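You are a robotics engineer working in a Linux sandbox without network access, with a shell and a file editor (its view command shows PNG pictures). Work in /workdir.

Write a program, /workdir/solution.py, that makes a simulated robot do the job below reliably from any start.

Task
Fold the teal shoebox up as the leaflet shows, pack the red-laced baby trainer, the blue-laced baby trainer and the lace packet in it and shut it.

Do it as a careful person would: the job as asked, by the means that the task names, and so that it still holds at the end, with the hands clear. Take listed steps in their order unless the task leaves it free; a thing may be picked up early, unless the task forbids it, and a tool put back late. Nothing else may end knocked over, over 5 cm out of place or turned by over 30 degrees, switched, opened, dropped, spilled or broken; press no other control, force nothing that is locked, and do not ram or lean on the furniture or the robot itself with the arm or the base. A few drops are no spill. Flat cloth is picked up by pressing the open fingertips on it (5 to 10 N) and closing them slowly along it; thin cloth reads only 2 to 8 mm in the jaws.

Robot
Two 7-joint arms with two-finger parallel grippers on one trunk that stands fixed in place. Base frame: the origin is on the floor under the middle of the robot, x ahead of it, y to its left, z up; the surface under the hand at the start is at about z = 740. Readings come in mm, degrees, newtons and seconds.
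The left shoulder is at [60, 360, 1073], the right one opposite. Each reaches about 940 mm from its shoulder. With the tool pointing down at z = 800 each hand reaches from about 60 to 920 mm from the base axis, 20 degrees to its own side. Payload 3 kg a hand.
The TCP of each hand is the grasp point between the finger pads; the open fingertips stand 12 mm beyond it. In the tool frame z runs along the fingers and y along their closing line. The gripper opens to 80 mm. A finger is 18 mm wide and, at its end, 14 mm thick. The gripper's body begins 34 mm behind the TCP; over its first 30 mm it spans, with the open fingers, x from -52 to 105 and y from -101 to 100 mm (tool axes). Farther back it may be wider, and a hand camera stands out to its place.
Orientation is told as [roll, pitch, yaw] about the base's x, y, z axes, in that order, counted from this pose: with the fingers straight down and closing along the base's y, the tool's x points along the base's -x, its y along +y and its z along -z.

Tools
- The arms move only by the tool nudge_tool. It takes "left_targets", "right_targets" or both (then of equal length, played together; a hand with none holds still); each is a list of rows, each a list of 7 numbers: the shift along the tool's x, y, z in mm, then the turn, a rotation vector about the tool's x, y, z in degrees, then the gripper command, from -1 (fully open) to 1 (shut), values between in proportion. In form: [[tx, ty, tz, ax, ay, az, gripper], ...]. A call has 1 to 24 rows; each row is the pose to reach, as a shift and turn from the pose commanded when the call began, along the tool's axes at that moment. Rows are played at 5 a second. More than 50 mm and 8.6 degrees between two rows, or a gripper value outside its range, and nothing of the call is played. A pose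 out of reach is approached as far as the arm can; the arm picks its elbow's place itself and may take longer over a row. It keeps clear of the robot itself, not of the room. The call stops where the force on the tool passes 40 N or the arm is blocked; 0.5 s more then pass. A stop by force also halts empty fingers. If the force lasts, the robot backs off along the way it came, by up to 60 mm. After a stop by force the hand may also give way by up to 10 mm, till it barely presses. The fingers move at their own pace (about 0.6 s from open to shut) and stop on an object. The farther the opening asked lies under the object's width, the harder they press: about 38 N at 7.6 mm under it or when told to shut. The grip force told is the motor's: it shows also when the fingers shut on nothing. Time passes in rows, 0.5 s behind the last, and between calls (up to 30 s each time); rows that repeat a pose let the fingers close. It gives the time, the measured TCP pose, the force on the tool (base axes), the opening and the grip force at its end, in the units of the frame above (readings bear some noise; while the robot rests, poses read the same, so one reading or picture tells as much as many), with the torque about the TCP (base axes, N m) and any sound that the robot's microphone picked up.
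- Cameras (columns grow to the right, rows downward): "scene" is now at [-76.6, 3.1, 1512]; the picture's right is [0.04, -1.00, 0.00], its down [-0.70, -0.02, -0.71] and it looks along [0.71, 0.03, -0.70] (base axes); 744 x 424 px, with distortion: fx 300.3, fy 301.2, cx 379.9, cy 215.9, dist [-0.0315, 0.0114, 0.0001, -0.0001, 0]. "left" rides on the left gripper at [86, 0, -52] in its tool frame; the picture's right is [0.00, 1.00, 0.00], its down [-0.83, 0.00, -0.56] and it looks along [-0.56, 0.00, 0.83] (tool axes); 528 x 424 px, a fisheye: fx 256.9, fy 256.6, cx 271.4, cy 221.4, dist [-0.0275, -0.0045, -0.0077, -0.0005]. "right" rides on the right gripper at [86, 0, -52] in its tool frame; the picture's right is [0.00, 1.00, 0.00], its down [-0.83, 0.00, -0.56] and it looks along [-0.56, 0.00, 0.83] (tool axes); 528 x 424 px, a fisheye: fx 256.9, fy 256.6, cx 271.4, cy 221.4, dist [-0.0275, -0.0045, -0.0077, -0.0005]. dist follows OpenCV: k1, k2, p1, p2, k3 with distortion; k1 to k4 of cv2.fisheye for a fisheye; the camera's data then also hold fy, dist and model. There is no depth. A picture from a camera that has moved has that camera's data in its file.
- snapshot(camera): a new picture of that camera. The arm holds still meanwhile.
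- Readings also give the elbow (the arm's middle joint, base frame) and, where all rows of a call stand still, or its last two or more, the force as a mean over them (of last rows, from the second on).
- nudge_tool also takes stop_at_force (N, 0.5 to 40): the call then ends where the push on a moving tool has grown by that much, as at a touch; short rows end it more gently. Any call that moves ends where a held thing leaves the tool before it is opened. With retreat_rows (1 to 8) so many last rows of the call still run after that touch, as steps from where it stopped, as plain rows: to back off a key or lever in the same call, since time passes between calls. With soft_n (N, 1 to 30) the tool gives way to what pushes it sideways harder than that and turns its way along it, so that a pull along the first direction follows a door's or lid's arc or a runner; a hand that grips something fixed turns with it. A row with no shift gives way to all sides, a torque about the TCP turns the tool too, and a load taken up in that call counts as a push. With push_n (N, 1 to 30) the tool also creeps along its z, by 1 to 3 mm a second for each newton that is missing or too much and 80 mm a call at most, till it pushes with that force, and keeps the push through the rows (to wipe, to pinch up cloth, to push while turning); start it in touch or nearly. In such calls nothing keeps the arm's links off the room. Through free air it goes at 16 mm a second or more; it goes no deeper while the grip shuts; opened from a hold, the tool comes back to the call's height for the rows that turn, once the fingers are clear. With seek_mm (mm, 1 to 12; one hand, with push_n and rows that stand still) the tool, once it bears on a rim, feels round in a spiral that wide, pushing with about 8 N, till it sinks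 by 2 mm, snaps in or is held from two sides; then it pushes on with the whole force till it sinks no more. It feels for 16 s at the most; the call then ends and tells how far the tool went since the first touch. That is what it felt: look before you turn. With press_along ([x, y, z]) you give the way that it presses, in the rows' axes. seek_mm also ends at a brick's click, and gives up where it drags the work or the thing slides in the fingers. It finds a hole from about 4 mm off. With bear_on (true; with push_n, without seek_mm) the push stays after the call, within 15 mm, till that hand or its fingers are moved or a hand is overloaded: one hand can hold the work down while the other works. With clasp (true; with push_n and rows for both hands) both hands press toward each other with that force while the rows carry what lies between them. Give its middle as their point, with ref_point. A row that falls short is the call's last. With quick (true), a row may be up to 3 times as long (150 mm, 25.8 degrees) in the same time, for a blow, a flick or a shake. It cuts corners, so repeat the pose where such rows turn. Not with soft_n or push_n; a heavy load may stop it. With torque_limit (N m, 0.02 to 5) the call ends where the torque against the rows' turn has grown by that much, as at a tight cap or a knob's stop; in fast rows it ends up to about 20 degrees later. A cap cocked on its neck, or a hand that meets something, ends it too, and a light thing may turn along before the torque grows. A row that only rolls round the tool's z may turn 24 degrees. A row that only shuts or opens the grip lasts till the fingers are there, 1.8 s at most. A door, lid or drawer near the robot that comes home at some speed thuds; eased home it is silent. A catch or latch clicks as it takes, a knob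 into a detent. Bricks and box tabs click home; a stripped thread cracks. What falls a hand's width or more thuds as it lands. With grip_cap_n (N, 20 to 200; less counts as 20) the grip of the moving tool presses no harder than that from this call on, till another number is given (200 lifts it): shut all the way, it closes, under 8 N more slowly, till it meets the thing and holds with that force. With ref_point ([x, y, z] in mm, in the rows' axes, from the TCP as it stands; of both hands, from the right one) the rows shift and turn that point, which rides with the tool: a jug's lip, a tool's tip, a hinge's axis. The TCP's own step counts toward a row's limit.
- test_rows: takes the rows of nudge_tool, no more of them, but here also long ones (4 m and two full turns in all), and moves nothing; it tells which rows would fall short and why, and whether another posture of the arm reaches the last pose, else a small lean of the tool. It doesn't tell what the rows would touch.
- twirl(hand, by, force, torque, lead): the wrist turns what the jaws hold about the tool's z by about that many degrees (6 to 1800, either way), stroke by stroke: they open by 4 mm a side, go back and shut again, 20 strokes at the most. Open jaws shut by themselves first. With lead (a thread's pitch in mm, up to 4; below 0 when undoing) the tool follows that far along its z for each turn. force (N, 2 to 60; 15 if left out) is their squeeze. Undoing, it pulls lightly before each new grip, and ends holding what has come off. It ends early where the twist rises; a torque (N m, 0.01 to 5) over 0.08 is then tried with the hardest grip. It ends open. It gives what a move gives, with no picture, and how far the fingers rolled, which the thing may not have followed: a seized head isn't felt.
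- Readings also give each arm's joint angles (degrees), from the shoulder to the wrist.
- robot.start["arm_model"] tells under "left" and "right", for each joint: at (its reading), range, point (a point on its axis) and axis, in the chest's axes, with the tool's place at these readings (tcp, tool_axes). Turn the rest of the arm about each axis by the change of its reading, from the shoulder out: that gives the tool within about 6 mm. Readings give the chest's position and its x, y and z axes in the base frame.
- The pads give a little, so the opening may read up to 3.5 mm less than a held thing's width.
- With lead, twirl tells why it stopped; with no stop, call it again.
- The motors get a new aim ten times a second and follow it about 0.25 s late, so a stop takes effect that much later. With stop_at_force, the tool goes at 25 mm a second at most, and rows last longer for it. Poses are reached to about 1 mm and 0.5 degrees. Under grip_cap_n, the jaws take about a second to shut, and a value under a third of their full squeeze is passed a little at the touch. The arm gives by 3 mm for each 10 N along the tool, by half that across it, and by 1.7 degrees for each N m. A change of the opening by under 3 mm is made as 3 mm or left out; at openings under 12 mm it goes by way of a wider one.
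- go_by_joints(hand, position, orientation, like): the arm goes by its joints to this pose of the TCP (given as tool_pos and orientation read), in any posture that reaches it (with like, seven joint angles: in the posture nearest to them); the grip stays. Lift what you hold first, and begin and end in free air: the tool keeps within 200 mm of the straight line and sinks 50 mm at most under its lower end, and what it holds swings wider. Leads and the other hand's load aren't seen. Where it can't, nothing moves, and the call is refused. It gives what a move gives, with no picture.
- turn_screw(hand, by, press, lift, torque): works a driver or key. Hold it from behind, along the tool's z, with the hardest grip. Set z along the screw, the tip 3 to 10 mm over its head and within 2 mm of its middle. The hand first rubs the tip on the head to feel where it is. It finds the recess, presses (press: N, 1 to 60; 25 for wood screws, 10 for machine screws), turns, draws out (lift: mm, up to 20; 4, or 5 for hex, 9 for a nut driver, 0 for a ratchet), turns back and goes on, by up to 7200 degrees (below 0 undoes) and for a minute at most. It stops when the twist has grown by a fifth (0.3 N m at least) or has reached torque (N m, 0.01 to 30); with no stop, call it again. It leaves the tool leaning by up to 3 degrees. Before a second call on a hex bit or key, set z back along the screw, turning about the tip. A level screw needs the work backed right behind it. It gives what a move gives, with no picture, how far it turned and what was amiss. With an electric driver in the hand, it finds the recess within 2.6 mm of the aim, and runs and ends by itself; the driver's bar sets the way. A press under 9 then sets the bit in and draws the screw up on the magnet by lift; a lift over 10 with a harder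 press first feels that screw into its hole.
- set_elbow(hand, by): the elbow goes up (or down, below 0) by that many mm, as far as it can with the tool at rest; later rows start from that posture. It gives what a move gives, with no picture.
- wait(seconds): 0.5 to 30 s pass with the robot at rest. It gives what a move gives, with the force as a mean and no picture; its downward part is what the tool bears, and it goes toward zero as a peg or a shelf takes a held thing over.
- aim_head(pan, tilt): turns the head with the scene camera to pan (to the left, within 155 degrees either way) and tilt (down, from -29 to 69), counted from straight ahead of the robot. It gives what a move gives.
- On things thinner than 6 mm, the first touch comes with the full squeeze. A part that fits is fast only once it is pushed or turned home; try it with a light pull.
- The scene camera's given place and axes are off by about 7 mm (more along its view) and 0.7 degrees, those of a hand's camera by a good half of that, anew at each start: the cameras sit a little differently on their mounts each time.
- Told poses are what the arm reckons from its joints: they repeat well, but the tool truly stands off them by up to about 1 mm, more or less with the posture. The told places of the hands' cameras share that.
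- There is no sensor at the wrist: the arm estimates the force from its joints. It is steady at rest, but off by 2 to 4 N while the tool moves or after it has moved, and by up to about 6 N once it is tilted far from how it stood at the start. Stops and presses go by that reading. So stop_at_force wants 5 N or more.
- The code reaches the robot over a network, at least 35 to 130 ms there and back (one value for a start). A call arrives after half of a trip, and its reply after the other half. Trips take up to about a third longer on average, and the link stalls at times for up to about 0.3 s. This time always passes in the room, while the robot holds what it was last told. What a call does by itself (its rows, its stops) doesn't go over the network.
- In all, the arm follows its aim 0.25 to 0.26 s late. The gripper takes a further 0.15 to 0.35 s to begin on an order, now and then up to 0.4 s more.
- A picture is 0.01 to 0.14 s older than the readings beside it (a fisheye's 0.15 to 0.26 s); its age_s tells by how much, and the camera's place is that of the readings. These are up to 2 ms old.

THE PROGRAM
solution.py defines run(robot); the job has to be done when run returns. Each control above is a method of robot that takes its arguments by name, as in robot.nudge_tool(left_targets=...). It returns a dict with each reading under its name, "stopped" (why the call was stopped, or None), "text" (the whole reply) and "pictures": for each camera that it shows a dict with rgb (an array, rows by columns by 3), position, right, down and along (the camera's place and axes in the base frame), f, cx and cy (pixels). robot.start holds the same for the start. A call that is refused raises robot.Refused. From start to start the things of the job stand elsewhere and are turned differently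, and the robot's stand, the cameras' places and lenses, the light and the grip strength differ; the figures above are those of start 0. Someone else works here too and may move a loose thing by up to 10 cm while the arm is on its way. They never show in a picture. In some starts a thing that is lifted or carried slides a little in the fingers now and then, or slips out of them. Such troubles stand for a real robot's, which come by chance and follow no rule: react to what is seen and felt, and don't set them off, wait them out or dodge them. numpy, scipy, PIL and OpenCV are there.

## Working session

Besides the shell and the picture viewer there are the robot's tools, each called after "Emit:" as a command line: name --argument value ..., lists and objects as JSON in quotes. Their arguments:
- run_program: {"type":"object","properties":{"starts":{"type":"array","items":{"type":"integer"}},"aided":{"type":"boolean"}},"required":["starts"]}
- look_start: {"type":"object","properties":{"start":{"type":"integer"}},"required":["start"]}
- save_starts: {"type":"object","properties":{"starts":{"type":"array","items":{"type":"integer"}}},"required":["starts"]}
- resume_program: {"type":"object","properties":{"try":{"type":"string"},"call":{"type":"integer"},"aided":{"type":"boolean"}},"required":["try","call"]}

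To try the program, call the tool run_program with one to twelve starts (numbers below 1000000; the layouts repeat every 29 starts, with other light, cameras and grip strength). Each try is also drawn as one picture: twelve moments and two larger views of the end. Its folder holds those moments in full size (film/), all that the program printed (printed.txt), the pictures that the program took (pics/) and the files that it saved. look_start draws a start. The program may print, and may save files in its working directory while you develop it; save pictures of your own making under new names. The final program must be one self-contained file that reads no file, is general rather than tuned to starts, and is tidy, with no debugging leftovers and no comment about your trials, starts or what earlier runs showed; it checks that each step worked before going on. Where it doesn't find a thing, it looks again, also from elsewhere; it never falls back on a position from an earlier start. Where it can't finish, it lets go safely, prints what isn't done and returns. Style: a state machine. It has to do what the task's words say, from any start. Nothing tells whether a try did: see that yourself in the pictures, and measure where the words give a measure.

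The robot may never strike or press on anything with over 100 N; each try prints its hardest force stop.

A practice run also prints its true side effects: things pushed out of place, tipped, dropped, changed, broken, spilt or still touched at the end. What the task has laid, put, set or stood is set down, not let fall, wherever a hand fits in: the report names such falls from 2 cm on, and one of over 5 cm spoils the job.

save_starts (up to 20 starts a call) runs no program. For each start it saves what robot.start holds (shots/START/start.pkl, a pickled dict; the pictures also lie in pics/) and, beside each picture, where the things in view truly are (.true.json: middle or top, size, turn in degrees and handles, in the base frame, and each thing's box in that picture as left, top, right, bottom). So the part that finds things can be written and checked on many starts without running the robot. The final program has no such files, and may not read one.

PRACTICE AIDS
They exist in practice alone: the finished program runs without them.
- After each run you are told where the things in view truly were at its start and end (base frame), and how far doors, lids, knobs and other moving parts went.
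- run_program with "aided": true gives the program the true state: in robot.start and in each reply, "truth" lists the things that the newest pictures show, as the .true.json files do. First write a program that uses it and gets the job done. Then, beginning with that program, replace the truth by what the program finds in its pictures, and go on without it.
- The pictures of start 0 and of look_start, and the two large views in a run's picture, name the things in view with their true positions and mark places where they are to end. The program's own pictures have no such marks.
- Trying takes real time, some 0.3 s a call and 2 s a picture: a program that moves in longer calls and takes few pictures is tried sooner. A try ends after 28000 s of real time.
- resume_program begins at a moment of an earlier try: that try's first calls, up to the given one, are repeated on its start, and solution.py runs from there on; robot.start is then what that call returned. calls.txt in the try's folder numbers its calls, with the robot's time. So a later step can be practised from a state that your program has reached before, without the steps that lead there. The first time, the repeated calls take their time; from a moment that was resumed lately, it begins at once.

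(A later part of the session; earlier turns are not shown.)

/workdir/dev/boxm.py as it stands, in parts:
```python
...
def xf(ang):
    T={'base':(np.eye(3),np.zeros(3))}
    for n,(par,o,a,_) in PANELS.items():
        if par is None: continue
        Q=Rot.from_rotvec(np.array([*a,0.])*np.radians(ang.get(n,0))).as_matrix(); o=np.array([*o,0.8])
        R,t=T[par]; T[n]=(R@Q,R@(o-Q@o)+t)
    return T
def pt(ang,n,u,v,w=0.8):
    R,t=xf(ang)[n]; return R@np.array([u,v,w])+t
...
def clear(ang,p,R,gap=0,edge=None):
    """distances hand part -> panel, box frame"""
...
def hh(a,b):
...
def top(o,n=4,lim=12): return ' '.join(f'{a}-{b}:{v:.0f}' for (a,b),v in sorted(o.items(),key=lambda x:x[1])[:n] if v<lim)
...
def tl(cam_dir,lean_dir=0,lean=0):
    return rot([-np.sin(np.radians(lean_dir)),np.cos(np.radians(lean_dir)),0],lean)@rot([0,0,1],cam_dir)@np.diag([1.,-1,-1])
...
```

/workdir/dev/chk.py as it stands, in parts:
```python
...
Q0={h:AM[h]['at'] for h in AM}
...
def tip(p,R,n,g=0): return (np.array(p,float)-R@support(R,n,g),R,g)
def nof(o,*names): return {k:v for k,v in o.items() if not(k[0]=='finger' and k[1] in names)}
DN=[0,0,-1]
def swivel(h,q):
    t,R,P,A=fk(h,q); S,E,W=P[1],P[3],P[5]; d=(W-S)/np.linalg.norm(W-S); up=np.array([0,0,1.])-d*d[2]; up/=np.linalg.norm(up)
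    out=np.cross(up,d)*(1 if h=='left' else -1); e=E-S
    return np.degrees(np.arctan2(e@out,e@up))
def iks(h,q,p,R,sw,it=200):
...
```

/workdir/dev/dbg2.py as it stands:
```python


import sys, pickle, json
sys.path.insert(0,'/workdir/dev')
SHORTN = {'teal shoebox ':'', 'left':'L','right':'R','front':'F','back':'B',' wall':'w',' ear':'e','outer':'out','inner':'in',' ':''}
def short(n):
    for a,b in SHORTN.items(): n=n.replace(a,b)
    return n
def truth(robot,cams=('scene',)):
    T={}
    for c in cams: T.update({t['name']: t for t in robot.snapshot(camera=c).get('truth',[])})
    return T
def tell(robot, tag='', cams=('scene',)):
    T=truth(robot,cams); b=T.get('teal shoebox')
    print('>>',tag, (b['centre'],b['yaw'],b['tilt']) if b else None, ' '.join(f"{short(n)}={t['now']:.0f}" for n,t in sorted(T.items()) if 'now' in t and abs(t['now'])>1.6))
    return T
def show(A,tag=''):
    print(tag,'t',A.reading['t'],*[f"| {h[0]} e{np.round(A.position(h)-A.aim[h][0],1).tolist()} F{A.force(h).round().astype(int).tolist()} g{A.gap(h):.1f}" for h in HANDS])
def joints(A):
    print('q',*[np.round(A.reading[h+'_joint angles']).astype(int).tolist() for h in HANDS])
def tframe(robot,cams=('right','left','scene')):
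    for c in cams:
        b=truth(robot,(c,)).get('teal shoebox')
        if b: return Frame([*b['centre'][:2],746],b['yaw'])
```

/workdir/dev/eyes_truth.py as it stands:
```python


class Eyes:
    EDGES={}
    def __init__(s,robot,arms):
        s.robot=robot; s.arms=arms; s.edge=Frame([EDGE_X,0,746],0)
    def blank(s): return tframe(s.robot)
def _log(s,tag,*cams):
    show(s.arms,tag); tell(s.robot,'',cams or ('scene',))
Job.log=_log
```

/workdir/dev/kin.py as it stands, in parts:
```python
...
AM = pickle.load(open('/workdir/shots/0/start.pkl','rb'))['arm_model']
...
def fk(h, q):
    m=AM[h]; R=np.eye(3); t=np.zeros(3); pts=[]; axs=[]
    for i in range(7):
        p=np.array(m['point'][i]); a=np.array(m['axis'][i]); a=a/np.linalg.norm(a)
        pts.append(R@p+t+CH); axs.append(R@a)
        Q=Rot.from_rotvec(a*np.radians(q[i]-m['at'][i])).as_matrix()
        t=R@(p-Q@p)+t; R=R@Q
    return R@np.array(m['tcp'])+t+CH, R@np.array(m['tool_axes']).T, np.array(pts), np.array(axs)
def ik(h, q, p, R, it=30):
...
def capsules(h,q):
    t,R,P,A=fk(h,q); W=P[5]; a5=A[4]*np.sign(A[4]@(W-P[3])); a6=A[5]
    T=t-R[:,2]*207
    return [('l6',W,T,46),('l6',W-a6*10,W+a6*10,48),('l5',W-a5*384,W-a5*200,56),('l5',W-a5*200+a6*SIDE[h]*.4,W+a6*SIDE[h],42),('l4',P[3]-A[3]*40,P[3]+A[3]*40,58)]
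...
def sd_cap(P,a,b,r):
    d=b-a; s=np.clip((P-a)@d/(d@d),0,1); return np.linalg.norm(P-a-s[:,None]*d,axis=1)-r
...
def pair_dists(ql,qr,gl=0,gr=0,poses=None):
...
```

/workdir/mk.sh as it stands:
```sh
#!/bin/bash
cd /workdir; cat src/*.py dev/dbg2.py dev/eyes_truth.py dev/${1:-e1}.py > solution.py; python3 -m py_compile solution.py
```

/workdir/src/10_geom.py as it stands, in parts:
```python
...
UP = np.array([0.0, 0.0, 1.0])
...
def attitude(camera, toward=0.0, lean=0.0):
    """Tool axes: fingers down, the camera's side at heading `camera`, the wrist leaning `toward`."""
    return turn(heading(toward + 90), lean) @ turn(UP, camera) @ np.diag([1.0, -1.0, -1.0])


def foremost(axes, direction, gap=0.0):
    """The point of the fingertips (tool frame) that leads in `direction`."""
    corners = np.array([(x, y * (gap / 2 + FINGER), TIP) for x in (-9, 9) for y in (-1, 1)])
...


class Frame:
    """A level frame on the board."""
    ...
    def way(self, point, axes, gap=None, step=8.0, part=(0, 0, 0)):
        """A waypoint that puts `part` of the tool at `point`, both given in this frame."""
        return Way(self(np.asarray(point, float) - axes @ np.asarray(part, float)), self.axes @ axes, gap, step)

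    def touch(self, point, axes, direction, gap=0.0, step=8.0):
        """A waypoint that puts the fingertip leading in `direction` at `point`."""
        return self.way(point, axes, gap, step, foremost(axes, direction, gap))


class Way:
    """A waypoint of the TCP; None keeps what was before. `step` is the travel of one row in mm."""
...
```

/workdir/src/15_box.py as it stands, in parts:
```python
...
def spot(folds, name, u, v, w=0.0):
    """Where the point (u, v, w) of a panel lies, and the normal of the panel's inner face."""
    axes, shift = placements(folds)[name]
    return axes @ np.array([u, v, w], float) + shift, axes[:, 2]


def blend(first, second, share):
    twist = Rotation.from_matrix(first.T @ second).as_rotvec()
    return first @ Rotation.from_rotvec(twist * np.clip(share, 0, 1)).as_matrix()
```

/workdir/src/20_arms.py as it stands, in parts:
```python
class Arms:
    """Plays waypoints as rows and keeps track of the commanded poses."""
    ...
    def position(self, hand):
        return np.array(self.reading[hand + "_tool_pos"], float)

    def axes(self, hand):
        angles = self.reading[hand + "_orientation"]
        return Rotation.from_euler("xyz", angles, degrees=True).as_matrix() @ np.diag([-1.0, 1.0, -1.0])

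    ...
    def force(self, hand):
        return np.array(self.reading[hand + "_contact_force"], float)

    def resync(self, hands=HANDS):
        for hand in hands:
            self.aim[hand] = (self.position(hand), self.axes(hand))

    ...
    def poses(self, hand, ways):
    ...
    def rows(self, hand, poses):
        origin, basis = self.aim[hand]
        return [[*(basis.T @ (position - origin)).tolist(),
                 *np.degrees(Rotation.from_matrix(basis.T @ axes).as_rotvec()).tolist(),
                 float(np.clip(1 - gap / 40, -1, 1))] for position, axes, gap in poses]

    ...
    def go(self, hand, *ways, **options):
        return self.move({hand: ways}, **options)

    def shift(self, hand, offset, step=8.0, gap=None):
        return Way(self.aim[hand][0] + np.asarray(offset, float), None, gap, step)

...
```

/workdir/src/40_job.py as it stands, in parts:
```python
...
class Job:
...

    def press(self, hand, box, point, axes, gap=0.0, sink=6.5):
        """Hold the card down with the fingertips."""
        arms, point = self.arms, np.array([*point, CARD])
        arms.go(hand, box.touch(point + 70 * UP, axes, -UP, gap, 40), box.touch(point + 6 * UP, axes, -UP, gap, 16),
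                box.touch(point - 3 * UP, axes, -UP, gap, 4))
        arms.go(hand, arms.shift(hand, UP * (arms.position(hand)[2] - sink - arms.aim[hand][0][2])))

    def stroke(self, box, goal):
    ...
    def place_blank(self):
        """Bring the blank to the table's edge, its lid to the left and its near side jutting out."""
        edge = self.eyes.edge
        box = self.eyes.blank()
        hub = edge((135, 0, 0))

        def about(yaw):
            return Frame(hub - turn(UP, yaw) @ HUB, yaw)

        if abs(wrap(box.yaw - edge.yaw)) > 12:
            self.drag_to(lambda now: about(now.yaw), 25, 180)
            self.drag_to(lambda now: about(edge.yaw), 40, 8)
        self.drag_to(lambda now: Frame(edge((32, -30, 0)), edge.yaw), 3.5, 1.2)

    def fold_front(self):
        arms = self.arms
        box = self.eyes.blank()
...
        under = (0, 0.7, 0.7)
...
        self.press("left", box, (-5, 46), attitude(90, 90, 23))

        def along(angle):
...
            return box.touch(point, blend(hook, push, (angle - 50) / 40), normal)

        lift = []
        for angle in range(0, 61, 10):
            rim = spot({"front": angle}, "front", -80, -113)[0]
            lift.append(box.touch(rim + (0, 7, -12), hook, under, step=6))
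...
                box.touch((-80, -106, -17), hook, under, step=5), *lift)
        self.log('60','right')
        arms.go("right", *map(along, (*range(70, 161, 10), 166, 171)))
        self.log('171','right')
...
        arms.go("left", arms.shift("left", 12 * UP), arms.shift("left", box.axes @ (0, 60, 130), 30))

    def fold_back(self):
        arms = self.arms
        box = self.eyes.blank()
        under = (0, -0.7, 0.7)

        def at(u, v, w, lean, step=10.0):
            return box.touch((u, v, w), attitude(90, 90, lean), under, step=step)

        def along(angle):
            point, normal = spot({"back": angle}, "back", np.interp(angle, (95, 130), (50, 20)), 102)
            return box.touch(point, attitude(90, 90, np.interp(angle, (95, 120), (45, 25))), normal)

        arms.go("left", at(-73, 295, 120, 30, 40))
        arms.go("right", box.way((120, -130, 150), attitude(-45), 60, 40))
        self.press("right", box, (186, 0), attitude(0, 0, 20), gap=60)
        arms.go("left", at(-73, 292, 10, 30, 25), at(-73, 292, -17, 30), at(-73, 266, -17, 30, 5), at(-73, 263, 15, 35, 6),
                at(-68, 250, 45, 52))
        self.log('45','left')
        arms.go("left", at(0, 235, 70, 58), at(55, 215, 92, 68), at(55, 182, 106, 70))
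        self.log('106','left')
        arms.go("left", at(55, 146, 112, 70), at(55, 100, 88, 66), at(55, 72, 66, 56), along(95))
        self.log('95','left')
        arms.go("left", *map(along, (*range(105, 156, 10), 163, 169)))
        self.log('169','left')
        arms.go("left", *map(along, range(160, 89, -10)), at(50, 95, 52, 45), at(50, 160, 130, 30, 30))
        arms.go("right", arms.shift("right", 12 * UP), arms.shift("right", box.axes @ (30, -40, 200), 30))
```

```bash
cd /workdir
python3 - <<'E'
p='/workdir/src/10_geom.py'; s=open(p).read()
s=s.replace('''    reach = corners @ axes.T @ np.asarray(direction, float)
    return corners[reach > reach.max() - 0.3].mean(0)
''','''    ahead = axes.T @ np.asarray(direction, float) / np.linalg.norm(direction)
    reach = corners @ ahead
    middle = np.average(corners, axis=0, weights=np.exp((reach - reach.max()) / 5))
    return middle + ahead * (reach.max() - middle @ ahead)
''')
open(p,'w').write(s)
p='/workdir/src/40_job.py'; s=open(p).read()
s=s.replace("attitude(-100, -90, 30), attitude(-90, -90, 25)","attitude(-90, -90, 30), attitude(-90, -90, 25)").replace("-66","-80").replace("(-12, 46)","(-5, 46)").replace("(-80, 34)","(-80, 40)").replace("(34, -","(40, -")
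s=s.replace("attitude(np.interp(u, (-55, 0), (100, 90)), 90, lean)","attitude(90, 90, lean)").replace("at(-60,","at(-73,").replace("at(-55, 250","at(-68, 250").replace("edge((35, -30, 0))","edge((32, -30, 0))")
open(p,'w').write(s)
E
cat > dev/e1.py <<'E'


EDGE_X=396
def run(robot):
    J=Job(robot)
    J.place_blank(); J.log('A'); joints(J.arms)
    J.fold_front(); J.log('B','left','scene'); joints(J.arms)
    J.fold_back(); J.log('C','right','scene'); joints(J.arms)
E
./mk.sh; sed -n 30,40p runs/019_start8/calls.txt
```

```text
30 57.6 s nudge_tool
31 57.6 s snapshot
32 59.8 s nudge_tool
33 63.6 s nudge_tool
34 63.7 s snapshot
35 65.9 s nudge_tool
36 69.7 s nudge_tool
37 69.7 s snapshot
38 69.8 s snapshot
39 69.9 s snapshot
40 71.9 s nudge_tool
```

Emit:
run_program --starts '[8]' --aided true

```text
start 8: the program crashed; ended at 98 s after 49 calls; force stops 1, the hardest at 40 N; side effects: baby box is still touched; baby box front is still touched; picture: runs/021_start8/film.png
truly, at the start (base frame, mm): teal shoebox middle [541.0, 43.0, 747.0], turned -90.0 degrees; red-laced baby trainer middle [655.0, 284.0, 766.0], turned -127.0 degrees; teal shoebox inside top [545.0, 43.0, 748.0], turned -90.0 degrees; blue-laced baby trainer middle [715.0, -229.0, 766.0], turned -158.0 degrees; lace packet middle [492.0, -322.0, 755.0], turned -6.0 degrees; teal shoebox left wall top middle [540.0, 188.0, 747.0], turned to -0.0 degrees (shut 90.0, open 0.0); teal shoebox left outer wall middle [540.0, 157.0, 747.0], turned to 0.0 degrees (shut 90.0, open 0.0); teal shoebox left inner wall middle [540.0, 219.0, 747.0], turned to -0.0 degrees (shut 90.0, open 0.0); teal shoebox left back ear middle [623.0, 151.0, 747.0], turned to 0.0 degrees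 (shut 90.0, open 0.0); teal shoebox left front ear middle [457.0, 151.0, 747.0], turned to -0.0 degrees (shut 90.0, open 0.0); teal shoebox right inner wall middle [542.0, -133.0, 747.0], turned to -0.0 degrees (shut 90.0, open 0.0); teal shoebox right wall top middle [541.0, -102.0, 747.0], turned to -0.0 degrees (shut 90.0, open 0.0); teal shoebox back wall middle [625.0, 43.0, 747.0], turned to -0.0 degrees (shut 90.0, open 0.0); packing kit board middle [616.0, 43.0, 743.0], turned -90.0 degrees; teal shoebox left lid wing middle [710.0, 143.0, 747.0], turned to 0.0 degrees (shut 90.0, open 0.0); teal shoebox right outer wall middle [541.0, -71.0, 747.0], turned to 0.0 degrees (shut 90.0, open 0.0)
truly, at the end (base frame, mm): teal shoebox middle [436.0, -13.0, 767.0], turned 9.0 degrees; red-laced baby trainer middle [655.0, 284.0, 766.0], turned -127.0 degrees; teal shoebox inside top [435.0, -9.0, 766.0], turned 9.0 degrees; blue-laced baby trainer middle [715.0, -229.0, 766.0], turned -158.0 degrees; lace packet middle [492.0, -322.0, 755.0], turned -6.0 degrees; teal shoebox front wall middle [444.0, -65.0, 814.0], turned to 70.9 degrees (shut 90.0, open 0.0); teal shoebox back wall middle [423.0, 67.0, 747.0], turned to 20.5 degrees (shut 90.0, open 0.0); teal shoebox right front ear middle [551.0, -48.0, 813.0], turned to 0.0 degrees (shut 90.0, open 0.0); teal shoebox left back ear middle [317.0, 48.0, 747.0], turned to 0.0 degrees (shut 90.0, open 0.0); teal shoebox right outer wall middle [549.0, 5.0, 767.0], turned to 0.4 degrees (shut 90.0, open 0.0); teal shoebox left outer wall middle [323.0, -32.0, 766.0], turned to -0.3 degrees (shut 90.0, open 0.0); teal shoebox right back ear middle [530.0, 82.0, 747.0], turned to 0.4 degrees (shut 90.0, open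 0.0); teal shoebox lid middle [410.0, 149.0, 747.0], turned to 0.2 degrees (shut 90.0, open 0.0); teal shoebox right wall top middle [579.0, 10.0, 767.0], turned to -0.0 degrees (shut 90.0, open 0.0); teal shoebox left front ear middle [337.0, -82.0, 813.0], turned to 0.0 degrees (shut 90.0, open 0.0); teal shoebox left wall top middle [292.0, -36.0, 766.0], turned to -0.0 degrees (shut 90.0, open 0.0)
truly, parts that move: teal shoebox left wall top turns from 90 (shut) to 0 (open) degrees: -0 at the start, -0.1 to -0 on the way, -0 at the end; teal shoebox left outer wall turns from 90 (shut) to 0 (open) degrees: 0 at the start, -0.3 to 0 on the way, -0.3 at the end; teal shoebox left inner wall turns from 90 (shut) to 0 (open) degrees: -0 at the start, -0 to 0.1 on the way, 0 at the end; teal shoebox left back ear turns from 90 (shut) to 0 (open) degrees: 0 at the start, 0 to 0 on the way, 0 at the end; teal shoebox left front ear turns from 90 (shut) to 0 (open) degrees: -0 at the start, -0 to -0 on the way, 0 at the end; teal shoebox right inner wall turns from 90 (shut) to 0 (open) degrees: -0 at the start, -0 to 0.1 on the way, 0 at the end; teal shoebox right wall top turns from 90 (shut) to 0 (open) degrees: -0 at the start, -0.1 to -0 on the way, -0 at the end; teal shoebox back wall turns from 90 (shut) to 0 (open) degrees: -0 at the start, -0 to 20.5 on the way, 20.5 at the end
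A t 77.2 | l e[-0.1, 0.4, -0.2] F[0, 2, -1] g0.0 | r e[0.7, 0.6, 0.2] F[1, -1, 0] g0.0
>>  ([426.0, -29.0, 747.0], 0.0, 0) 
q [15, -1, 5, 152, 0, 29, -15] [13, 6, 18, 142, -4, 32, -1]
60 t 91.3 | l e[0.8, 0.7, 6.5] F[-4, 5, 18] g0.0 | r e[0.3, 0.1, 0.5] F[0, -3, -1] g0.0
>>  ([427.0, -29.0, 749.0], 0.0, 2) Bw=3 Fw=55
Traceback (most recent call last):
  File "solution.py", line 373, in run
    J.fold_front(); J.log('B','left','scene'); joints(J.arms)
    ~~~~~~~~~~~~^^
  File "solution.py", line 301, in fold_front
    arms.go("right", *map(along, (*range(70, 161, 10), 166, 171)))
    ~~~~~~~^^^^^^^^^^^^^^^^^^^^^^^^^^^^^^^^^^^^^^^^^^^^^^^^^^^^^^^
  File "solution.py", line 206, in go
    return self.move({hand: ways}, **options)
           ~~~~~~~~~^^^^^^^^^^^^^^^^^^^^^^^^^
  File "solution.py", line 197, in move
    raise Trouble(f"the arm was stopped: {self.reading['stopped']}")
<run_path>.Trouble: the arm was stopped: stopped in row 24 (right hand): the force on the tool passed its limit at 40 N (the readings are from after the stop); the commanded pose is now the measured one
```

```bash
cd /workdir; python3 - <<'E'
p='/workdir/src/40_job.py'; s=open(p).read()
s=s.replace('''gap=0.0, sink=6.5):''','''gap=0.0, force=25.0):''')
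s=s.replace('''        arms.go(hand, arms.shift(hand, UP * (arms.position(hand)[2] - sink - arms.aim[hand][0][2])))
''','''        self.bear(hand, force)

    def bear(self, hand, force):
        """Sink the hand, which is about in touch, till it bears down with that force."""
        arms = self.arms
        for _ in range(4):
            lacking = force - arms.force(hand)[2]
            if abs(lacking) < 3:
                return
            arms.go(hand, arms.shift(hand, -UP * np.clip(lacking / 4.5, -3, 3.5)))
''')
s=s.replace("(-5, 46), attitude(90, 90, 23)","(-5, 34), attitude(90, 90, 24)")
open(p,'w').write(s)
E
cat > /tmp/a.py <<'E'
exec(open('/workdir/dev/chk.py').read())
F=(np.array([428,-30,746.]),np.eye(3)); q=dict(Q0)
L=tip((-5,34,1.6),tl(90,90,24),DN)
for a in (140,170):
    ang={'front':a}; n=xf(ang)['front'][0][:,2]; R=tip(pt(ang,'front',40,-100,0),tl(-90,-90,25),n)
    print(a,'L',top(nof(clear(ang,*L),'base','table','back'),3,30),'|',top(arms(F,L,R,q),4,40))
E
python3 /tmp/a.py; grep -n "7[5-9]\.. s" runs/021_start8/calls.txt
cat > dev/e1.py <<'E'


EDGE_X=396
def run(robot):
    J=Job(robot)
    J.fold_front(); J.log('B','left','scene'); joints(J.arms)
    J.fold_back(); J.log('C','right','scene'); joints(J.arms)
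E
./mk.sh
```

```text
140 L cam-lid:15 cam-table:17 cam-back:26 | block-block:21 l5-l5:32 block-body:37 body-block:37
170 L cam-lid:15 cam-table:17 finger-front:17 | body-block:8 block-body:12 l5-l5:12 block-block:13
39:39 77.2 s nudge_tool
40:40 77.2 s snapshot
41:41 77.3 s snapshot
42:42 77.4 s snapshot
```

Emit:
resume_program --try "021_start8" --call 39 --aided true

```text
start 8: the program crashed; ended at 107 s after 13 calls; force stops 0; side effects: baby box is still touched; picture: runs/022_start8/film.png
truly, at the start (base frame, mm): teal shoebox middle [541.0, 43.0, 747.0], turned -90.0 degrees; red-laced baby trainer middle [655.0, 284.0, 766.0], turned -127.0 degrees; teal shoebox inside top [545.0, 43.0, 748.0], turned -90.0 degrees; blue-laced baby trainer middle [715.0, -229.0, 766.0], turned -158.0 degrees; lace packet middle [492.0, -322.0, 755.0], turned -6.0 degrees; teal shoebox left wall top middle [540.0, 188.0, 747.0], turned to -0.0 degrees (shut 90.0, open 0.0); teal shoebox left outer wall middle [540.0, 157.0, 747.0], turned to 0.0 degrees (shut 90.0, open 0.0); teal shoebox left inner wall middle [540.0, 219.0, 747.0], turned to -0.0 degrees (shut 90.0, open 0.0); teal shoebox left back ear middle [623.0, 151.0, 747.0], turned to 0.0 degrees (shut 90.0, open 0.0); teal shoebox left front ear middle [457.0, 151.0, 747.0], turned to -0.0 degrees (shut 90.0, open 0.0); teal shoebox right inner wall middle [542.0, -133.0, 747.0], turned to -0.0 degrees (shut 90.0, open 0.0); teal shoebox right wall top middle [541.0, -102.0, 747.0], turned to -0.0 degrees (shut 90.0, open 0.0); teal shoebox back wall middle [625.0, 43.0, 747.0], turned to -0.0 degrees (shut 90.0, open 0.0); packing kit board middle [616.0, 43.0, 743.0], turned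 -90.0 degrees; teal shoebox left lid wing middle [710.0, 143.0, 747.0], turned to 0.0 degrees (shut 90.0, open 0.0); teal shoebox right outer wall middle [541.0, -71.0, 747.0], turned to 0.0 degrees (shut 90.0, open 0.0)
truly, at the end (base frame, mm): teal shoebox middle [429.0, -28.0, 747.0], turned 2.0 degrees; red-laced baby trainer middle [655.0, 284.0, 766.0], turned -127.0 degrees; teal shoebox inside top [429.0, -24.0, 748.0], turned 2.0 degrees; blue-laced baby trainer middle [715.0, -229.0, 766.0], turned -158.0 degrees; lace packet middle [492.0, -322.0, 755.0], turned -6.0 degrees; teal shoebox back wall middle [426.0, 56.0, 747.0], turned to 0.1 degrees (shut 90.0, open 0.0); teal shoebox front wall middle [430.0, -88.0, 775.0], turned to 83.0 degrees (shut 90.0, open 0.0); teal shoebox right front ear middle [535.0, -97.0, 772.0], turned to -29.8 degrees (shut 90.0, open 0.0); teal shoebox left back ear middle [318.0, 52.0, 747.0], turned to 0.0 degrees (shut 90.0, open 0.0); teal shoebox left outer wall middle [314.0, -31.0, 747.0], turned to -0.3 degrees (shut 90.0, open 0.0); teal shoebox right back ear middle [534.0, 58.0, 747.0], turned to 0.0 degrees (shut 90.0, open 0.0); teal shoebox right outer wall middle [543.0, -25.0, 747.0], turned to 0.1 degrees (shut 90.0, open 0.0); teal shoebox lid middle [424.0, 140.0, 747.0], turned to -0.0 degrees (shut 90.0, open 0.0); teal shoebox left wall top middle [283.0, -32.0, 747.0], turned to -0.0 degrees (shut 90.0, open 0.0); teal shoebox left front ear middle [327.0, -104.0, 772.0], turned to -32.9 degrees (shut 90.0, open 0.0); teal shoebox right wall top middle [574.0, -24.0, 747.0], turned to -0.0 degrees (shut 90.0, open 0.0)
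truly, parts that move: teal shoebox left wall top turns from 90 (shut) to 0 (open) degrees: -0 at the start, -0.1 to -0 on the way, -0 at the end; teal shoebox left outer wall turns from 90 (shut) to 0 (open) degrees: 0 at the start, -0.3 to 0 on the way, -0.3 at the end; teal shoebox left inner wall turns from 90 (shut) to 0 (open) degrees: -0 at the start, -0 to 0.1 on the way, 0 at the end; teal shoebox left back ear turns from 90 (shut) to 0 (open) degrees: 0 at the start, 0 to 0 on the way, 0 at the end; teal shoebox left front ear turns from 90 (shut) to 0 (open) degrees: -0 at the start, -68.4 to -0 on the way, -32.9 at the end; teal shoebox right inner wall turns from 90 (shut) to 0 (open) degrees: -0 at the start, -0 to 0.1 on the way, 0 at the end; teal shoebox right wall top turns from 90 (shut) to 0 (open) degrees: -0 at the start, -0.1 to -0 on the way, -0 at the end; teal shoebox back wall turns from 90 (shut) to 0 (open) degrees: -0 at the start, -0 to 0.1 on the way, 0.1 at the end
60 t 91.8 | l e[0.8, -0.3, 8.3] F[-6, 5, 23] g0.0 | r e[-0.8, -0.1, -0.6] F[1, -3, -1] g0.0
>>  ([427.0, -29.0, 747.0], 0.0, 0) Fw=60
171 t 100.1 | l e[1.6, 1.2, 8.2] F[-4, 7, 22] g0.0 | r e[1.4, -6.5, 4.2] F[-1, -18, 20] g0.0
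>>  ([428.0, -28.0, 747.0], 1.0, 0) Fw=162 LFe=-68 RFe=-64
Traceback (most recent call last):
  File "solution.py", line 381, in run
    J.fold_front(); J.log('B','left','scene'); joints(J.arms)
    ~~~~~~~~~~~~^^
  File "solution.py", line 312, in fold_front
    arms.go("right", *map(along, range(160, 79, -10)), box.touch((40, -90, 50), push, (0, 1, 0)),
    ~~~~~~~^^^^^^^^^^^^^^^^^^^^^^^^^^^^^^^^^^^^^^^^^^^^^^^^^^^^^^^^^^^^^^^^^^^^^^^^^^^^^^^^^^^^^^
  File "solution.py", line 206, in go
    return self.move({hand: ways}, **options)
           ~~~~~~~~~^^^^^^^^^^^^^^^^^^^^^^^^^
  File "solution.py", line 202, in move
    raise Trouble(f"the {hand} arm fell short by {distance:.0f} mm, {angle:.0f} degrees")
<run_path>.Trouble: the right arm fell short by 45 mm, 1 degrees
```

```bash
cd /workdir; cat runs/022_start8/calls.txt | tail -14 | tr '\n' ';'; cat >> dev/eyes_truth.py <<'E'
_move=Arms.move
def _move2(s,paths,**o):
    want={h:s.poses(h,w) for h,w in paths.items()}
    try: return _move(s,paths,**o)
    except Trouble as e:
        print('TROUBLE',e); joints(s); show(s)
        for h,P in want.items():
            i=int(np.argmin([np.linalg.norm(p[0]-s.position(h)) for p in P]))
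            print(h,'near row',i,'of',len(P),s.position(h), s.robot.test_rows(**{h+'_targets':s.rows(h,P[i+1:i+3] or P[-1:])})['text'][:260])
        raise
Arms.move=_move2
E
cat > dev/e1.py <<'E'


EDGE_X=396
def run(robot):
    J=Job(robot); arms=J.arms; box=Frame([427,-29,746],0)
    hook, push = attitude(-90, -90, 30), attitude(-90, -90, 25)
    def along(angle):
        point, normal = spot({"front": angle}, "front", np.interp(angle, (50, 110), (-80, 40)), -100)
        return box.touch(point, blend(hook, push, (angle - 50) / 40), normal)
    arms.go("right", *map(along, range(70,111,10)))
    for a in (120,130,138,146,152,158):
        arms.go('right',along(a)); J.log(a,'right')
    joints(arms)
    arms.go("right", *map(along, range(150, 69, -10))); J.log('rest','right')
    arms.go("right", box.touch((40, -90, 50), push, (0, 1, 0)), box.way((40, -130, 130), push, step=30))
E
./mk.sh
```

```text
39 77.2 s nudge_tool;40 77.2 s snapshot;41 80.2 s nudge_tool;42 83.8 s nudge_tool;43 84.6 s nudge_tool;44 85.4 s nudge_tool;45 90.8 s nudge_tool;46 91.8 s nudge_tool;47 91.8 s snapshot;48 98.5 s nudge_tool;49 100.1 s nudge_tool;50 100.2 s snapshot;51 105.6 s nudge_tool;52 107.3 s nudge_tool;
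```

Emit:
resume_program --try "022_start8" --call 46 --aided true

```text
start 8: the program crashed; ended at 103 s after 13 calls; force stops 0; side effects: baby box is still touched; baby box front is still touched; picture: runs/023_start8/film.png
truly, at the start (base frame, mm): teal shoebox middle [541.0, 43.0, 747.0], turned -90.0 degrees; red-laced baby trainer middle [655.0, 284.0, 766.0], turned -127.0 degrees; teal shoebox inside top [545.0, 43.0, 748.0], turned -90.0 degrees; blue-laced baby trainer middle [715.0, -229.0, 766.0], turned -158.0 degrees; lace packet middle [492.0, -322.0, 755.0], turned -6.0 degrees; teal shoebox left wall top middle [540.0, 188.0, 747.0], turned to -0.0 degrees (shut 90.0, open 0.0); teal shoebox left outer wall middle [540.0, 157.0, 747.0], turned to 0.0 degrees (shut 90.0, open 0.0); teal shoebox left inner wall middle [540.0, 219.0, 747.0], turned to -0.0 degrees (shut 90.0, open 0.0); teal shoebox left back ear middle [623.0, 151.0, 747.0], turned to 0.0 degrees (shut 90.0, open 0.0); teal shoebox left front ear middle [457.0, 151.0, 747.0], turned to -0.0 degrees (shut 90.0, open 0.0); teal shoebox right inner wall middle [542.0, -133.0, 747.0], turned to -0.0 degrees (shut 90.0, open 0.0); teal shoebox right wall top middle [541.0, -102.0, 747.0], turned to -0.0 degrees (shut 90.0, open 0.0); teal shoebox back wall middle [625.0, 43.0, 747.0], turned to -0.0 degrees (shut 90.0, open 0.0); packing kit board middle [616.0, 43.0, 743.0], turned -90.0 degrees; teal shoebox left lid wing middle [710.0, 143.0, 747.0], turned to 0.0 degrees (shut 90.0, open 0.0); teal shoebox right outer wall middle [541.0, -71.0, 747.0], turned to 0.0 degrees (shut 90.0, open 0.0)
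truly, at the end (base frame, mm): teal shoebox middle [427.0, -29.0, 747.0], turned 0.0 degrees; red-laced baby trainer middle [655.0, 284.0, 766.0], turned -127.0 degrees; teal shoebox inside top [427.0, -25.0, 748.0], turned 0.0 degrees; teal shoebox front wall middle [427.0, -64.0, 766.0], turned to 138.6 degrees (shut 90.0, open 0.0); teal shoebox back wall middle [427.0, 55.0, 747.0], turned to 0.0 degrees (shut 90.0, open 0.0); teal shoebox right front ear middle [535.0, -66.0, 766.0], turned to -2.6 degrees (shut 90.0, open 0.0); teal shoebox right outer wall middle [542.0, -29.0, 747.0], turned to -0.0 degrees (shut 90.0, open 0.0); teal shoebox left back ear middle [319.0, 53.0, 747.0], turned to 0.0 degrees (shut 90.0, open 0.0); teal shoebox left outer wall middle [313.0, -30.0, 747.0], turned to -0.2 degrees (shut 90.0, open 0.0); teal shoebox right wall top middle [572.0, -29.0, 747.0], turned to -0.0 degrees (shut 90.0, open 0.0); teal shoebox right back ear middle [535.0, 54.0, 747.0], turned to 0.0 degrees (shut 90.0, open 0.0); teal shoebox left front ear middle [319.0, -66.0, 766.0], turned to -2.6 degrees (shut 90.0, open 0.0); teal shoebox lid middle [427.0, 138.0, 747.0], turned to -0.0 degrees (shut 90.0, open 0.0); teal shoebox right inner wall middle [603.0, -29.0, 747.0], turned to 0.0 degrees (shut 90.0, open 0.0); teal shoebox left wall top middle [282.0, -30.0, 747.0], turned to -0.0 degrees (shut 90.0, open 0.0); teal shoebox left lid wing middle [328.0, 140.0, 747.0], turned to 0.0 degrees (shut 90.0, open 0.0)
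truly, parts that move: teal shoebox left wall top turns from 90 (shut) to 0 (open) degrees: -0 at the start, -0 to -0 on the way, -0 at the end; teal shoebox left outer wall turns from 90 (shut) to 0 (open) degrees: 0 at the start, -0.2 to 0 on the way, -0.2 at the end; teal shoebox left inner wall turns from 90 (shut) to 0 (open) degrees: -0 at the start, -0 to -0 on the way, 0 at the end; teal shoebox left back ear turns from 90 (shut) to 0 (open) degrees: 0 at the start, 0 to 0 on the way, 0 at the end; teal shoebox left front ear turns from 90 (shut) to 0 (open) degrees: -0 at the start, -2.6 to -0 on the way, -2.6 at the end; teal shoebox right inner wall turns from 90 (shut) to 0 (open) degrees: -0 at the start, -0 to -0 on the way, 0 at the end; teal shoebox right wall top turns from 90 (shut) to 0 (open) degrees: -0 at the start, -0 to -0 on the way, -0 at the end; teal shoebox back wall turns from 90 (shut) to 0 (open) degrees: -0 at the start, -0 to -0 on the way, 0 at the end
120 t 96.8 | l e[0.2, 0.0, 0.0] F[-5, 4, 23] g0.0 | r e[-0.3, -0.0, 0.4] F[0, -4, 1] g0.0
>>  ([427.0, -29.0, 747.0], 0.0, 0) Fw=121
130 t 97.9 | l e[0.3, 0.0, 0.0] F[-5, 3, 22] g0.0 | r e[-0.2, 0.2, 0.9] F[-1, -4, 1] g0.0
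>>  ([427.0, -29.0, 747.0], 0.0, 0) Fw=130
138 t 99.9 | l e[0.3, -0.1, 0.0] F[-5, 4, 22] g0.0 | r e[-0.2, 0.2, 0.5] F[0, -5, 2] g0.0
>>  ([427.0, -30.0, 747.0], 0.0, 0) Fw=138
146 t 100.8 | l e[0.4, -0.1, 0.0] F[-5, 4, 22] g0.0 | r e[-0.1, -5.5, 4.6] F[0, -5, 2] g0.0
>>  ([427.0, -30.0, 747.0], 0.0, 0) Fw=139 LFe=-2 RFe=-2
152 t 101.7 | l e[0.4, -0.1, 0.0] F[-5, 5, 22] g0.0 | r e[-0.1, -9.7, 8.3] F[0, -5, 2] g0.0
>>  ([427.0, -29.0, 747.0], 0.0, 0) Fw=139 LFe=-3 RFe=-3
TROUBLE the right arm fell short by 18 mm, 0 degrees
q [6, 37, 39, 138, 46, -4, -100] [71, 30, -34, 134, 88, 34, -128]
 t 102.6 | l e[0.4, -0.1, 0.0] F[-5, 4, 22] g0.0 | r e[0.0, 0.0, 0.0] F[1, -4, 2] g0.0
right near row 0 of 1 [466.9 -62.3 787.5] right hand would fall short: row 1 (row 1: the arm would meet the other arm; short by 18.0 mm and 0.0 degrees; another posture of the arm reaches the last pose)
Traceback (most recent call last):
  File "solution.py", line 398, in run
    arms.go('right',along(a)); J.log(a,'right')
    ~~~~~~~^^^^^^^^^^^^^^^^^^
  File "solution.py", line 206, in go
    return self.move({hand: ways}, **options)
           ~~~~~~~~~^^^^^^^^^^^^^^^^^^^^^^^^^
  File "solution.py", line 379, in _move2
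    try: return _move(s,paths,**o)
                ~~~~~^^^^^^^^^^^^^
  File "solution.py", line 202, in move
    raise Trouble(f"the {hand} arm fell short by {distance:.0f} mm, {angle:.0f} degrees")
<run_path>.Trouble: the right arm fell short by 18 mm, 0 degrees
```

```bash
cd /workdir
cat > /tmp/a.py <<'E'
exec(open('/workdir/dev/chk.py').read())
ql=np.array([6, 37, 39, 138, 46, -4, -100.]); qr=np.array([71, 30, -34, 134, 88, 34, -128.])
print(top(pair_dists(ql,qr),5,80), swivel('left',ql), swivel('right',qr), fk('left',ql)[2][[3,5]].round(), fk('right',qr)[2][[3,5]].round())
t,R=fk('right',qr)[:2]
for sw in (-20,0,20,40):
    q=iks('right',qr,t,R,sw); print(sw,q.round(),top(pair_dists(ql,q),3,80))
t,R=fk('left',ql)[:2]
for sw in (-20,0,20,40):
    q=iks('left',ql,t,R,sw); print(sw,q.round(),top(pair_dists(q,qr),3,80))
E
python3 /tmp/a.py
```

```text
l5-l6:25 block-block:28 l5-l5:30 block-body:43 block-fbase:43 23.30346054598027 -16.528193122600637 [[ 295.  283. 1287.]
 [ 332.   78.  954.]] [[ 174. -170. 1312.]
 [ 395. -102.  995.]]
-20 [  76.   32.  -39.  134.   90.   37. -128.] l5-l6:25 block-block:28 l5-l5:29
0 [  37.   25.    0.  135.   77.   20. -125.] l5-l6:26 l5-l5:27 block-block:28
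20 [  -5.   31.   40.  140.   40.    3. -101.] l5-l5:4 block-block:28 block-body:43
40 [ -14.   53.   53.  112. -222.  -26.  150.] block-block:28 block-body:43 block-fbase:43
-20 [  82.   36.  -35.  132.   97.   33. -126.] l5-l5:-20 l5-l6:-9 block-block:28
0 [  48.   30.    0.  132.   87.   16. -127.] l5-l5:-22 l5-l6:-10 block-block:28
20 [  12.   35.   35.  135.   63.   -1. -114.] l5-l6:2 l5-l5:2 block-block:28
40 [  -3.   53.   53.  117.  120.  -22. -183.] l6-l5:-20 l5-l5:10 l6-l6:12
```

```bash
cd /workdir; cat >> dev/chk.py <<'E'
from kin import capsules, sd_cap
LO,HI=np.array(AM['left']['range']).T
def postures(h,p,R,sws=(-25,0,20,40)):
    out=[]
    for seed in (Q0[h],[10,30,20,135,100,20,-130],[10,30,-20,135,-100,20,60],[10,30,20,135,0,30,-170]):
        q=ik(h,seed,p,R,60)[0]
        for sw in sws:
            q=iks(h,q,p,R,sw,25); r=q.copy(); r[4]=(r[4]+180)%360-180; r[6]=(r[6]+225)%360-225
            if np.linalg.norm(fk(h,r)[0]-p)<2 and abs(swivel(h,r)-sw)<1 and (r>LO).all() and (r<HI).all() and not any(np.abs(r-o).max()<3 for o in out): out.append(r)
    return out
def linkd(ql,qr):
    def C(h,q):
        t,R=fk(h,q)[:2]; return capsules(h,q)+[('l7',t-R[:,2]*160,t-R[:,2]*110,46),('b',t-R[:,2]*68-R[:,1]*75,t-R[:,2]*68+R[:,1]*75,30)]
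    return min(sd_cap(np.linspace(a,b,12),c,d,s).min()-r for _,a,b,r in C('left',ql) for _,c,d,s in C('right',qr))
def robust(F,L,Rr):
    o,Rf=F; A=postures('left',o+Rf@L[0],Rf@L[1]); B=postures('right',o+Rf@Rr[0],Rf@Rr[1])
    D=np.array([linkd(a,b) for a in A for b in B]); return (len(A),len(B),np.percentile(D,[0,25,50,100]).round().tolist() if len(D) else None)
E
cat > /tmp/a.py <<'E'
exec(open('/workdir/dev/chk.py').read())
F=(np.array([428,-30,746.]),np.eye(3))
ang={'front':158}; n=xf(ang)['front'][0][:,2]
for name,L,R in (
 ('now',tip((-5,34,1.6),tl(90,90,24),DN),tip(pt(ang,'front',40,-100,0),tl(-90,-90,25),n)),
 ('push40',tip((-5,34,1.6),tl(90,90,24),DN),tip(pt(ang,'front',40,-100,0),tl(-90,-90,29),n)),
 ('far holder',tip((55,34,1.6),tl(70,60,24),DN),tip(pt(ang,'front',0,-100,0),tl(-90,-90,28),n)),
 ('flap',tip((186,0,1.6),tl(0,0,20),DN,60),tip(pt(ang,'front',20,-100,0),tl(-90,-90,25),n)),
 ('flap2',tip((180,20,1.6),tl(30,30,22),DN,0),tip(pt(ang,'front',20,-100,0),tl(-90,-90,25),n)),
 ): print(name,robust(F,L,R),top(hh(L,R),2,40))
ang={'back':158}; n=xf(ang)['back'][0][:,2]
print('C',robust(F,tip(pt(ang,'back',20,100,0),tl(90,90,25),n),tip((186,0,1.6),tl(0,0,20),DN,60)))
E
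time python3 /tmp/a.py
```

```text
now (5, 4, [-59.0, -39.0, -23.0, 41.0]) block-body:13 block-block:13
push40 (5, 5, [-39.0, -24.0, 46.0, 46.0]) block-block:13 block-body:17
far holder (4, 6, [-51.0, -38.0, 24.0, 33.0]) block-block:10 body-body:12
flap (4, 5, [-62.0, -6.0, 29.0, 51.0]) block-body:28 body-body:33
flap2 (4, 5, [-32.0, 20.0, 51.0, 67.0]) block-body:36
C (6, 4, [-63.0, 5.0, 42.0, 51.0])
real	0m2.620s
user	0m2.658s
sys	0m0.072s
```

```bash
cd /workdir; python3 - <<'E'
p='/workdir/src/40_job.py'; s=open(p).read()
i=s.index("    def fold_front(self):")
s=s[:i]+'''    def let_go(self, hand, box, away):
        arms = self.arms
        arms.go(hand, arms.shift(hand, 12 * UP), arms.shift(hand, box.axes @ away, 35))

    def hold_far_side(self, hand, box):
        """Press the far side flap down, clear of the sweep of the ears and the wings."""
        self.press(hand, box, (186, 0), attitude(0, 0, 20), gap=60)

    def fold_front(self):
        arms = self.arms
        box = self.eyes.blank()
        hook, push = attitude(-90, -90, 30), attitude(-90, -90, 25)
        under = (0, 0.7, 0.7)
        arms.go("right", box.touch((-80, -130, 110), hook, under, step=40))
        self.press("left", box, (-5, 25), attitude(90, 90, 24))

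        def along(angle, u):
            point, normal = spot({"front": angle}, "front", u, -100)
            return box.touch(point, blend(hook, push, (angle - 50) / 40), normal)

        lift = [box.touch(spot({"front": angle}, "front", -80, -113)[0] + (0, 7, -12), hook, under, step=6)
                for angle in range(0, 61, 10)]
        arms.go("right", box.touch((-80, -130, 10), hook, under, step=25), box.touch((-80, -130, -17), hook, under),
                box.touch((-80, -106, -17), hook, under, step=5), *lift,
                *(along(angle, -70) for angle in (*range(70, 111, 10), *range(100, 59, -10))),
                box.touch((-70, -115, 40), push, (0, 1, 0)), box.touch((30, -115, 40), push, (0, 1, 0), step=25))
        self.let_go("left", box, (60, 60, 110))
        self.log('phase1','left'); joints(arms)
        box = self.eyes.blank()
        self.hold_far_side("left", box)
        arms.go("right", box.touch((30, -115, 32), push, (0, 1, 0)), *(along(a, 30) for a in (*range(60, 141, 10),)))
        for a in (146,152,157):
            arms.go("right", along(a,30)); self.log(a,'right')
        joints(arms)
        arms.go("right", *(along(a, 30) for a in range(150, 79, -10)), box.touch((30, -90, 50), push, (0, 1, 0)),
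                box.way((30, -150, 130), push, step=30))
        self.let_go("left", box, (0, 120, 150))

'''+s[s.index("    def fold_back(self):"):]
s=s.replace('''        arms.go("right", box.way((120, -130, 150), attitude(-45), 60, 40))
        self.press("right", box, (186, 0), attitude(0, 0, 20), gap=60)''','''        arms.go("right", box.way((120, -130, 150), attitude(-45), 60, 40))
        self.hold_far_side("right", box)''').replace("163, 169)","157)").replace("range(105, 156, 10)","range(105, 146, 10), 152").replace("range(160, 89, -10)","range(150, 89, -10)").replace("'169'","'157'")
s=s.replace('''        arms.go("right", arms.shift("right", 12 * UP), arms.shift("right", box.axes @ (30, -40, 200), 30))''','''        self.let_go("right", box, (30, -120, 180))''')
open(p,'w').write(s)
E
cat > dev/e1.py <<'E'


EDGE_X=396
def run(robot):
    J=Job(robot)
    J.fold_front(); J.log('B','left','scene'); joints(J.arms)
    J.fold_back(); J.log('C','right','scene'); joints(J.arms)
E
./mk.sh
```

```text
(no output)
```

Emit:
resume_program --try "021_start8" --call 39 --aided true

```text
start 8: the program crashed; ended at 94 s after 8 calls; force stops 0; side effects: baby box is still touched; baby box front is still touched; picture: runs/024_start8/film.png
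truly, at the start (base frame, mm): teal shoebox middle [541.0, 43.0, 747.0], turned -90.0 degrees; red-laced baby trainer middle [655.0, 284.0, 766.0], turned -127.0 degrees; teal shoebox inside top [545.0, 43.0, 748.0], turned -90.0 degrees; blue-laced baby trainer middle [715.0, -229.0, 766.0], turned -158.0 degrees; lace packet middle [492.0, -322.0, 755.0], turned -6.0 degrees; teal shoebox left wall top middle [540.0, 188.0, 747.0], turned to -0.0 degrees (shut 90.0, open 0.0); teal shoebox left outer wall middle [540.0, 157.0, 747.0], turned to 0.0 degrees (shut 90.0, open 0.0); teal shoebox left inner wall middle [540.0, 219.0, 747.0], turned to -0.0 degrees (shut 90.0, open 0.0); teal shoebox left back ear middle [623.0, 151.0, 747.0], turned to 0.0 degrees (shut 90.0, open 0.0); teal shoebox left front ear middle [457.0, 151.0, 747.0], turned to -0.0 degrees (shut 90.0, open 0.0); teal shoebox right inner wall middle [542.0, -133.0, 747.0], turned to -0.0 degrees (shut 90.0, open 0.0); teal shoebox right wall top middle [541.0, -102.0, 747.0], turned to -0.0 degrees (shut 90.0, open 0.0); teal shoebox back wall middle [625.0, 43.0, 747.0], turned to -0.0 degrees (shut 90.0, open 0.0); packing kit board middle [616.0, 43.0, 743.0], turned -90.0 degrees; teal shoebox left lid wing middle [710.0, 143.0, 747.0], turned to 0.0 degrees (shut 90.0, open 0.0); teal shoebox right outer wall middle [541.0, -71.0, 747.0], turned to 0.0 degrees (shut 90.0, open 0.0)
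truly, at the end (base frame, mm): teal shoebox middle [427.0, -29.0, 747.0], turned 0.0 degrees; red-laced baby trainer middle [655.0, 284.0, 766.0], turned -127.0 degrees; teal shoebox inside top [427.0, -25.0, 748.0], turned 0.0 degrees; blue-laced baby trainer middle [715.0, -229.0, 766.0], turned -158.0 degrees; lace packet middle [492.0, -322.0, 755.0], turned -6.0 degrees; teal shoebox left front ear middle [319.0, -80.0, 773.0], turned to 0.0 degrees (shut 90.0, open 0.0); teal shoebox back wall middle [427.0, 55.0, 747.0], turned to 0.0 degrees (shut 90.0, open 0.0); teal shoebox front wall middle [427.0, -79.0, 775.0], turned to 101.9 degrees (shut 90.0, open 0.0); teal shoebox left outer wall middle [312.0, -29.0, 747.0], turned to -0.2 degrees (shut 90.0, open 0.0); teal shoebox left wall top middle [281.0, -29.0, 747.0], turned to -0.0 degrees (shut 90.0, open 0.0); teal shoebox left back ear middle [319.0, 54.0, 747.0], turned to 0.0 degrees (shut 90.0, open 0.0); teal shoebox right outer wall middle [541.0, -29.0, 747.0], turned to 0.0 degrees (shut 90.0, open 0.0); teal shoebox right back ear middle [535.0, 54.0, 747.0], turned to 0.0 degrees (shut 90.0, open 0.0); teal shoebox left inner wall middle [251.0, -29.0, 747.0], turned to 0.0 degrees (shut 90.0, open 0.0); teal shoebox right front ear middle [535.0, -80.0, 773.0], turned to 0.0 degrees (shut 90.0, open 0.0); teal shoebox lid middle [427.0, 139.0, 747.0], turned to 0.0 degrees (shut 90.0, open 0.0)
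truly, parts that move: teal shoebox left wall top turns from 90 (shut) to 0 (open) degrees: -0 at the start, -0 to -0 on the way, -0 at the end; teal shoebox left outer wall turns from 90 (shut) to 0 (open) degrees: 0 at the start, -0.2 to 0 on the way, -0.2 at the end; teal shoebox left inner wall turns from 90 (shut) to 0 (open) degrees: -0 at the start, -0 to -0 on the way, 0 at the end; teal shoebox left back ear turns from 90 (shut) to 0 (open) degrees: 0 at the start, 0 to 0 on the way, 0 at the end; teal shoebox left front ear turns from 90 (shut) to 0 (open) degrees: -0 at the start, -0 to -0 on the way, 0 at the end; teal shoebox right inner wall turns from 90 (shut) to 0 (open) degrees: -0 at the start, -0 to -0 on the way, 0 at the end; teal shoebox right wall top turns from 90 (shut) to 0 (open) degrees: -0 at the start, -0 to -0 on the way, -0 at the end; teal shoebox back wall turns from 90 (shut) to 0 (open) degrees: -0 at the start, -0 to -0 on the way, 0 at the end
TROUBLE the right arm fell short by 121 mm, 0 degrees
q [8, 37, 38, 137, 42, -4, -96] [-18, 34, 62, 142, 114, -10, -171]
 t 94.2 | l e[0.7, -0.3, 8.4] F[-5, 3, 21] g0.0 | r e[0.0, 0.0, 0.0] F[2, -3, 0] g0.0
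right near row 30 of 46 [355.7 -90.  798.4] every row is in reach
Traceback (most recent call last):
  File "solution.py", line 405, in run
    J.fold_front(); J.log('B','left','scene'); joints(J.arms)
    ~~~~~~~~~~~~^^
  File "solution.py", line 313, in fold_front
    arms.go("right", box.touch((-80, -130, 10), hook, under, step=25), box.touch((-80, -130, -17), hook, under),
    ~~~~~~~^^^^^^^^^^^^^^^^^^^^^^^^^^^^^^^^^^^^^^^^^^^^^^^^^^^^^^^^^^^^^^^^^^^^^^^^^^^^^^^^^^^^^^^^^^^^^^^^^^^^^
  File "solution.py", line 206, in go
    return self.move({hand: ways}, **options)
           ~~~~~~~~~^^^^^^^^^^^^^^^^^^^^^^^^^
  File "solution.py", line 392, in _move2
    try: return _move(s,paths,**o)
                ~~~~~^^^^^^^^^^^^^
  File "solution.py", line 202, in move
    raise Trouble(f"the {hand} arm fell short by {distance:.0f} mm, {angle:.0f} degrees")
<run_path>.Trouble: the right arm fell short by 121 mm, 0 degrees
```

```bash
cd /workdir; cat > dev/e1.py <<'E'


EDGE_X=396
def run(robot):
    exec(open('/workdir/dev/chk.py').read(),G:={})
    A=Arms(robot); h='right'; box=Frame([427,-29,846],0)
    A.go('left',Way([450,450,1100]))
    def Q(): return np.array(A.reading[h+'_joint angles'])
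    def lg(): q=Q(); return f"{G['swivel'](h,q):.0f}{q[4:].round().astype(int).tolist()}"
    def gbj(w,sw,seed):
        q=G['iks'](h,G['ik'](h,seed,w.position,w.axes,60)[0],w.position,w.axes,sw)
        o=Rotation.from_matrix(w.axes@np.diag([-1.,1,-1])).as_euler('xyz',degrees=True)
        t=A.reading['t']
        try: A.reading=robot.go_by_joints(hand=h,position=w.position.tolist(),orientation=o.tolist(),like=q.tolist())
        except robot.Refused as e: print('refused',e); return
        A.resync(); print('gbj want',sw,q.round().astype(int).tolist(),'got',lg(),'dt %.1f'%(A.reading['t']-t), np.round(A.position(h)-w.position,1))
    for R,sws,seed in ((attitude(-90,-90,28),(None,-20,0,45),[26,27,8,145,112,23,-158]),(attitude(180),(40,-25),G['Q0'][h]),(attitude(-90,-90,28),(45,),[0,30,40,140,-30,-15,-30])):
      for sw in sws:
        w=box.way((-80,-120,20),R,0)
        if sw is None: A.go(h,w)
        else: gbj(w,sw,seed)
        out=[lg()]
        try:
          for p in ((-80,-120,20),(-80,-60,50),(30,-60,50),(30,-10,20),(30,-120,20),(-80,-120,20),(30,-10,20),(-80,-120,20)):
            t=A.reading['t']; A.go(h,box.way(p,R,step=15)); out.append(lg())
        except Trouble: pass
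        print('  ',' '.join(out))
E
./mk.sh
```

```text
(no output)
```

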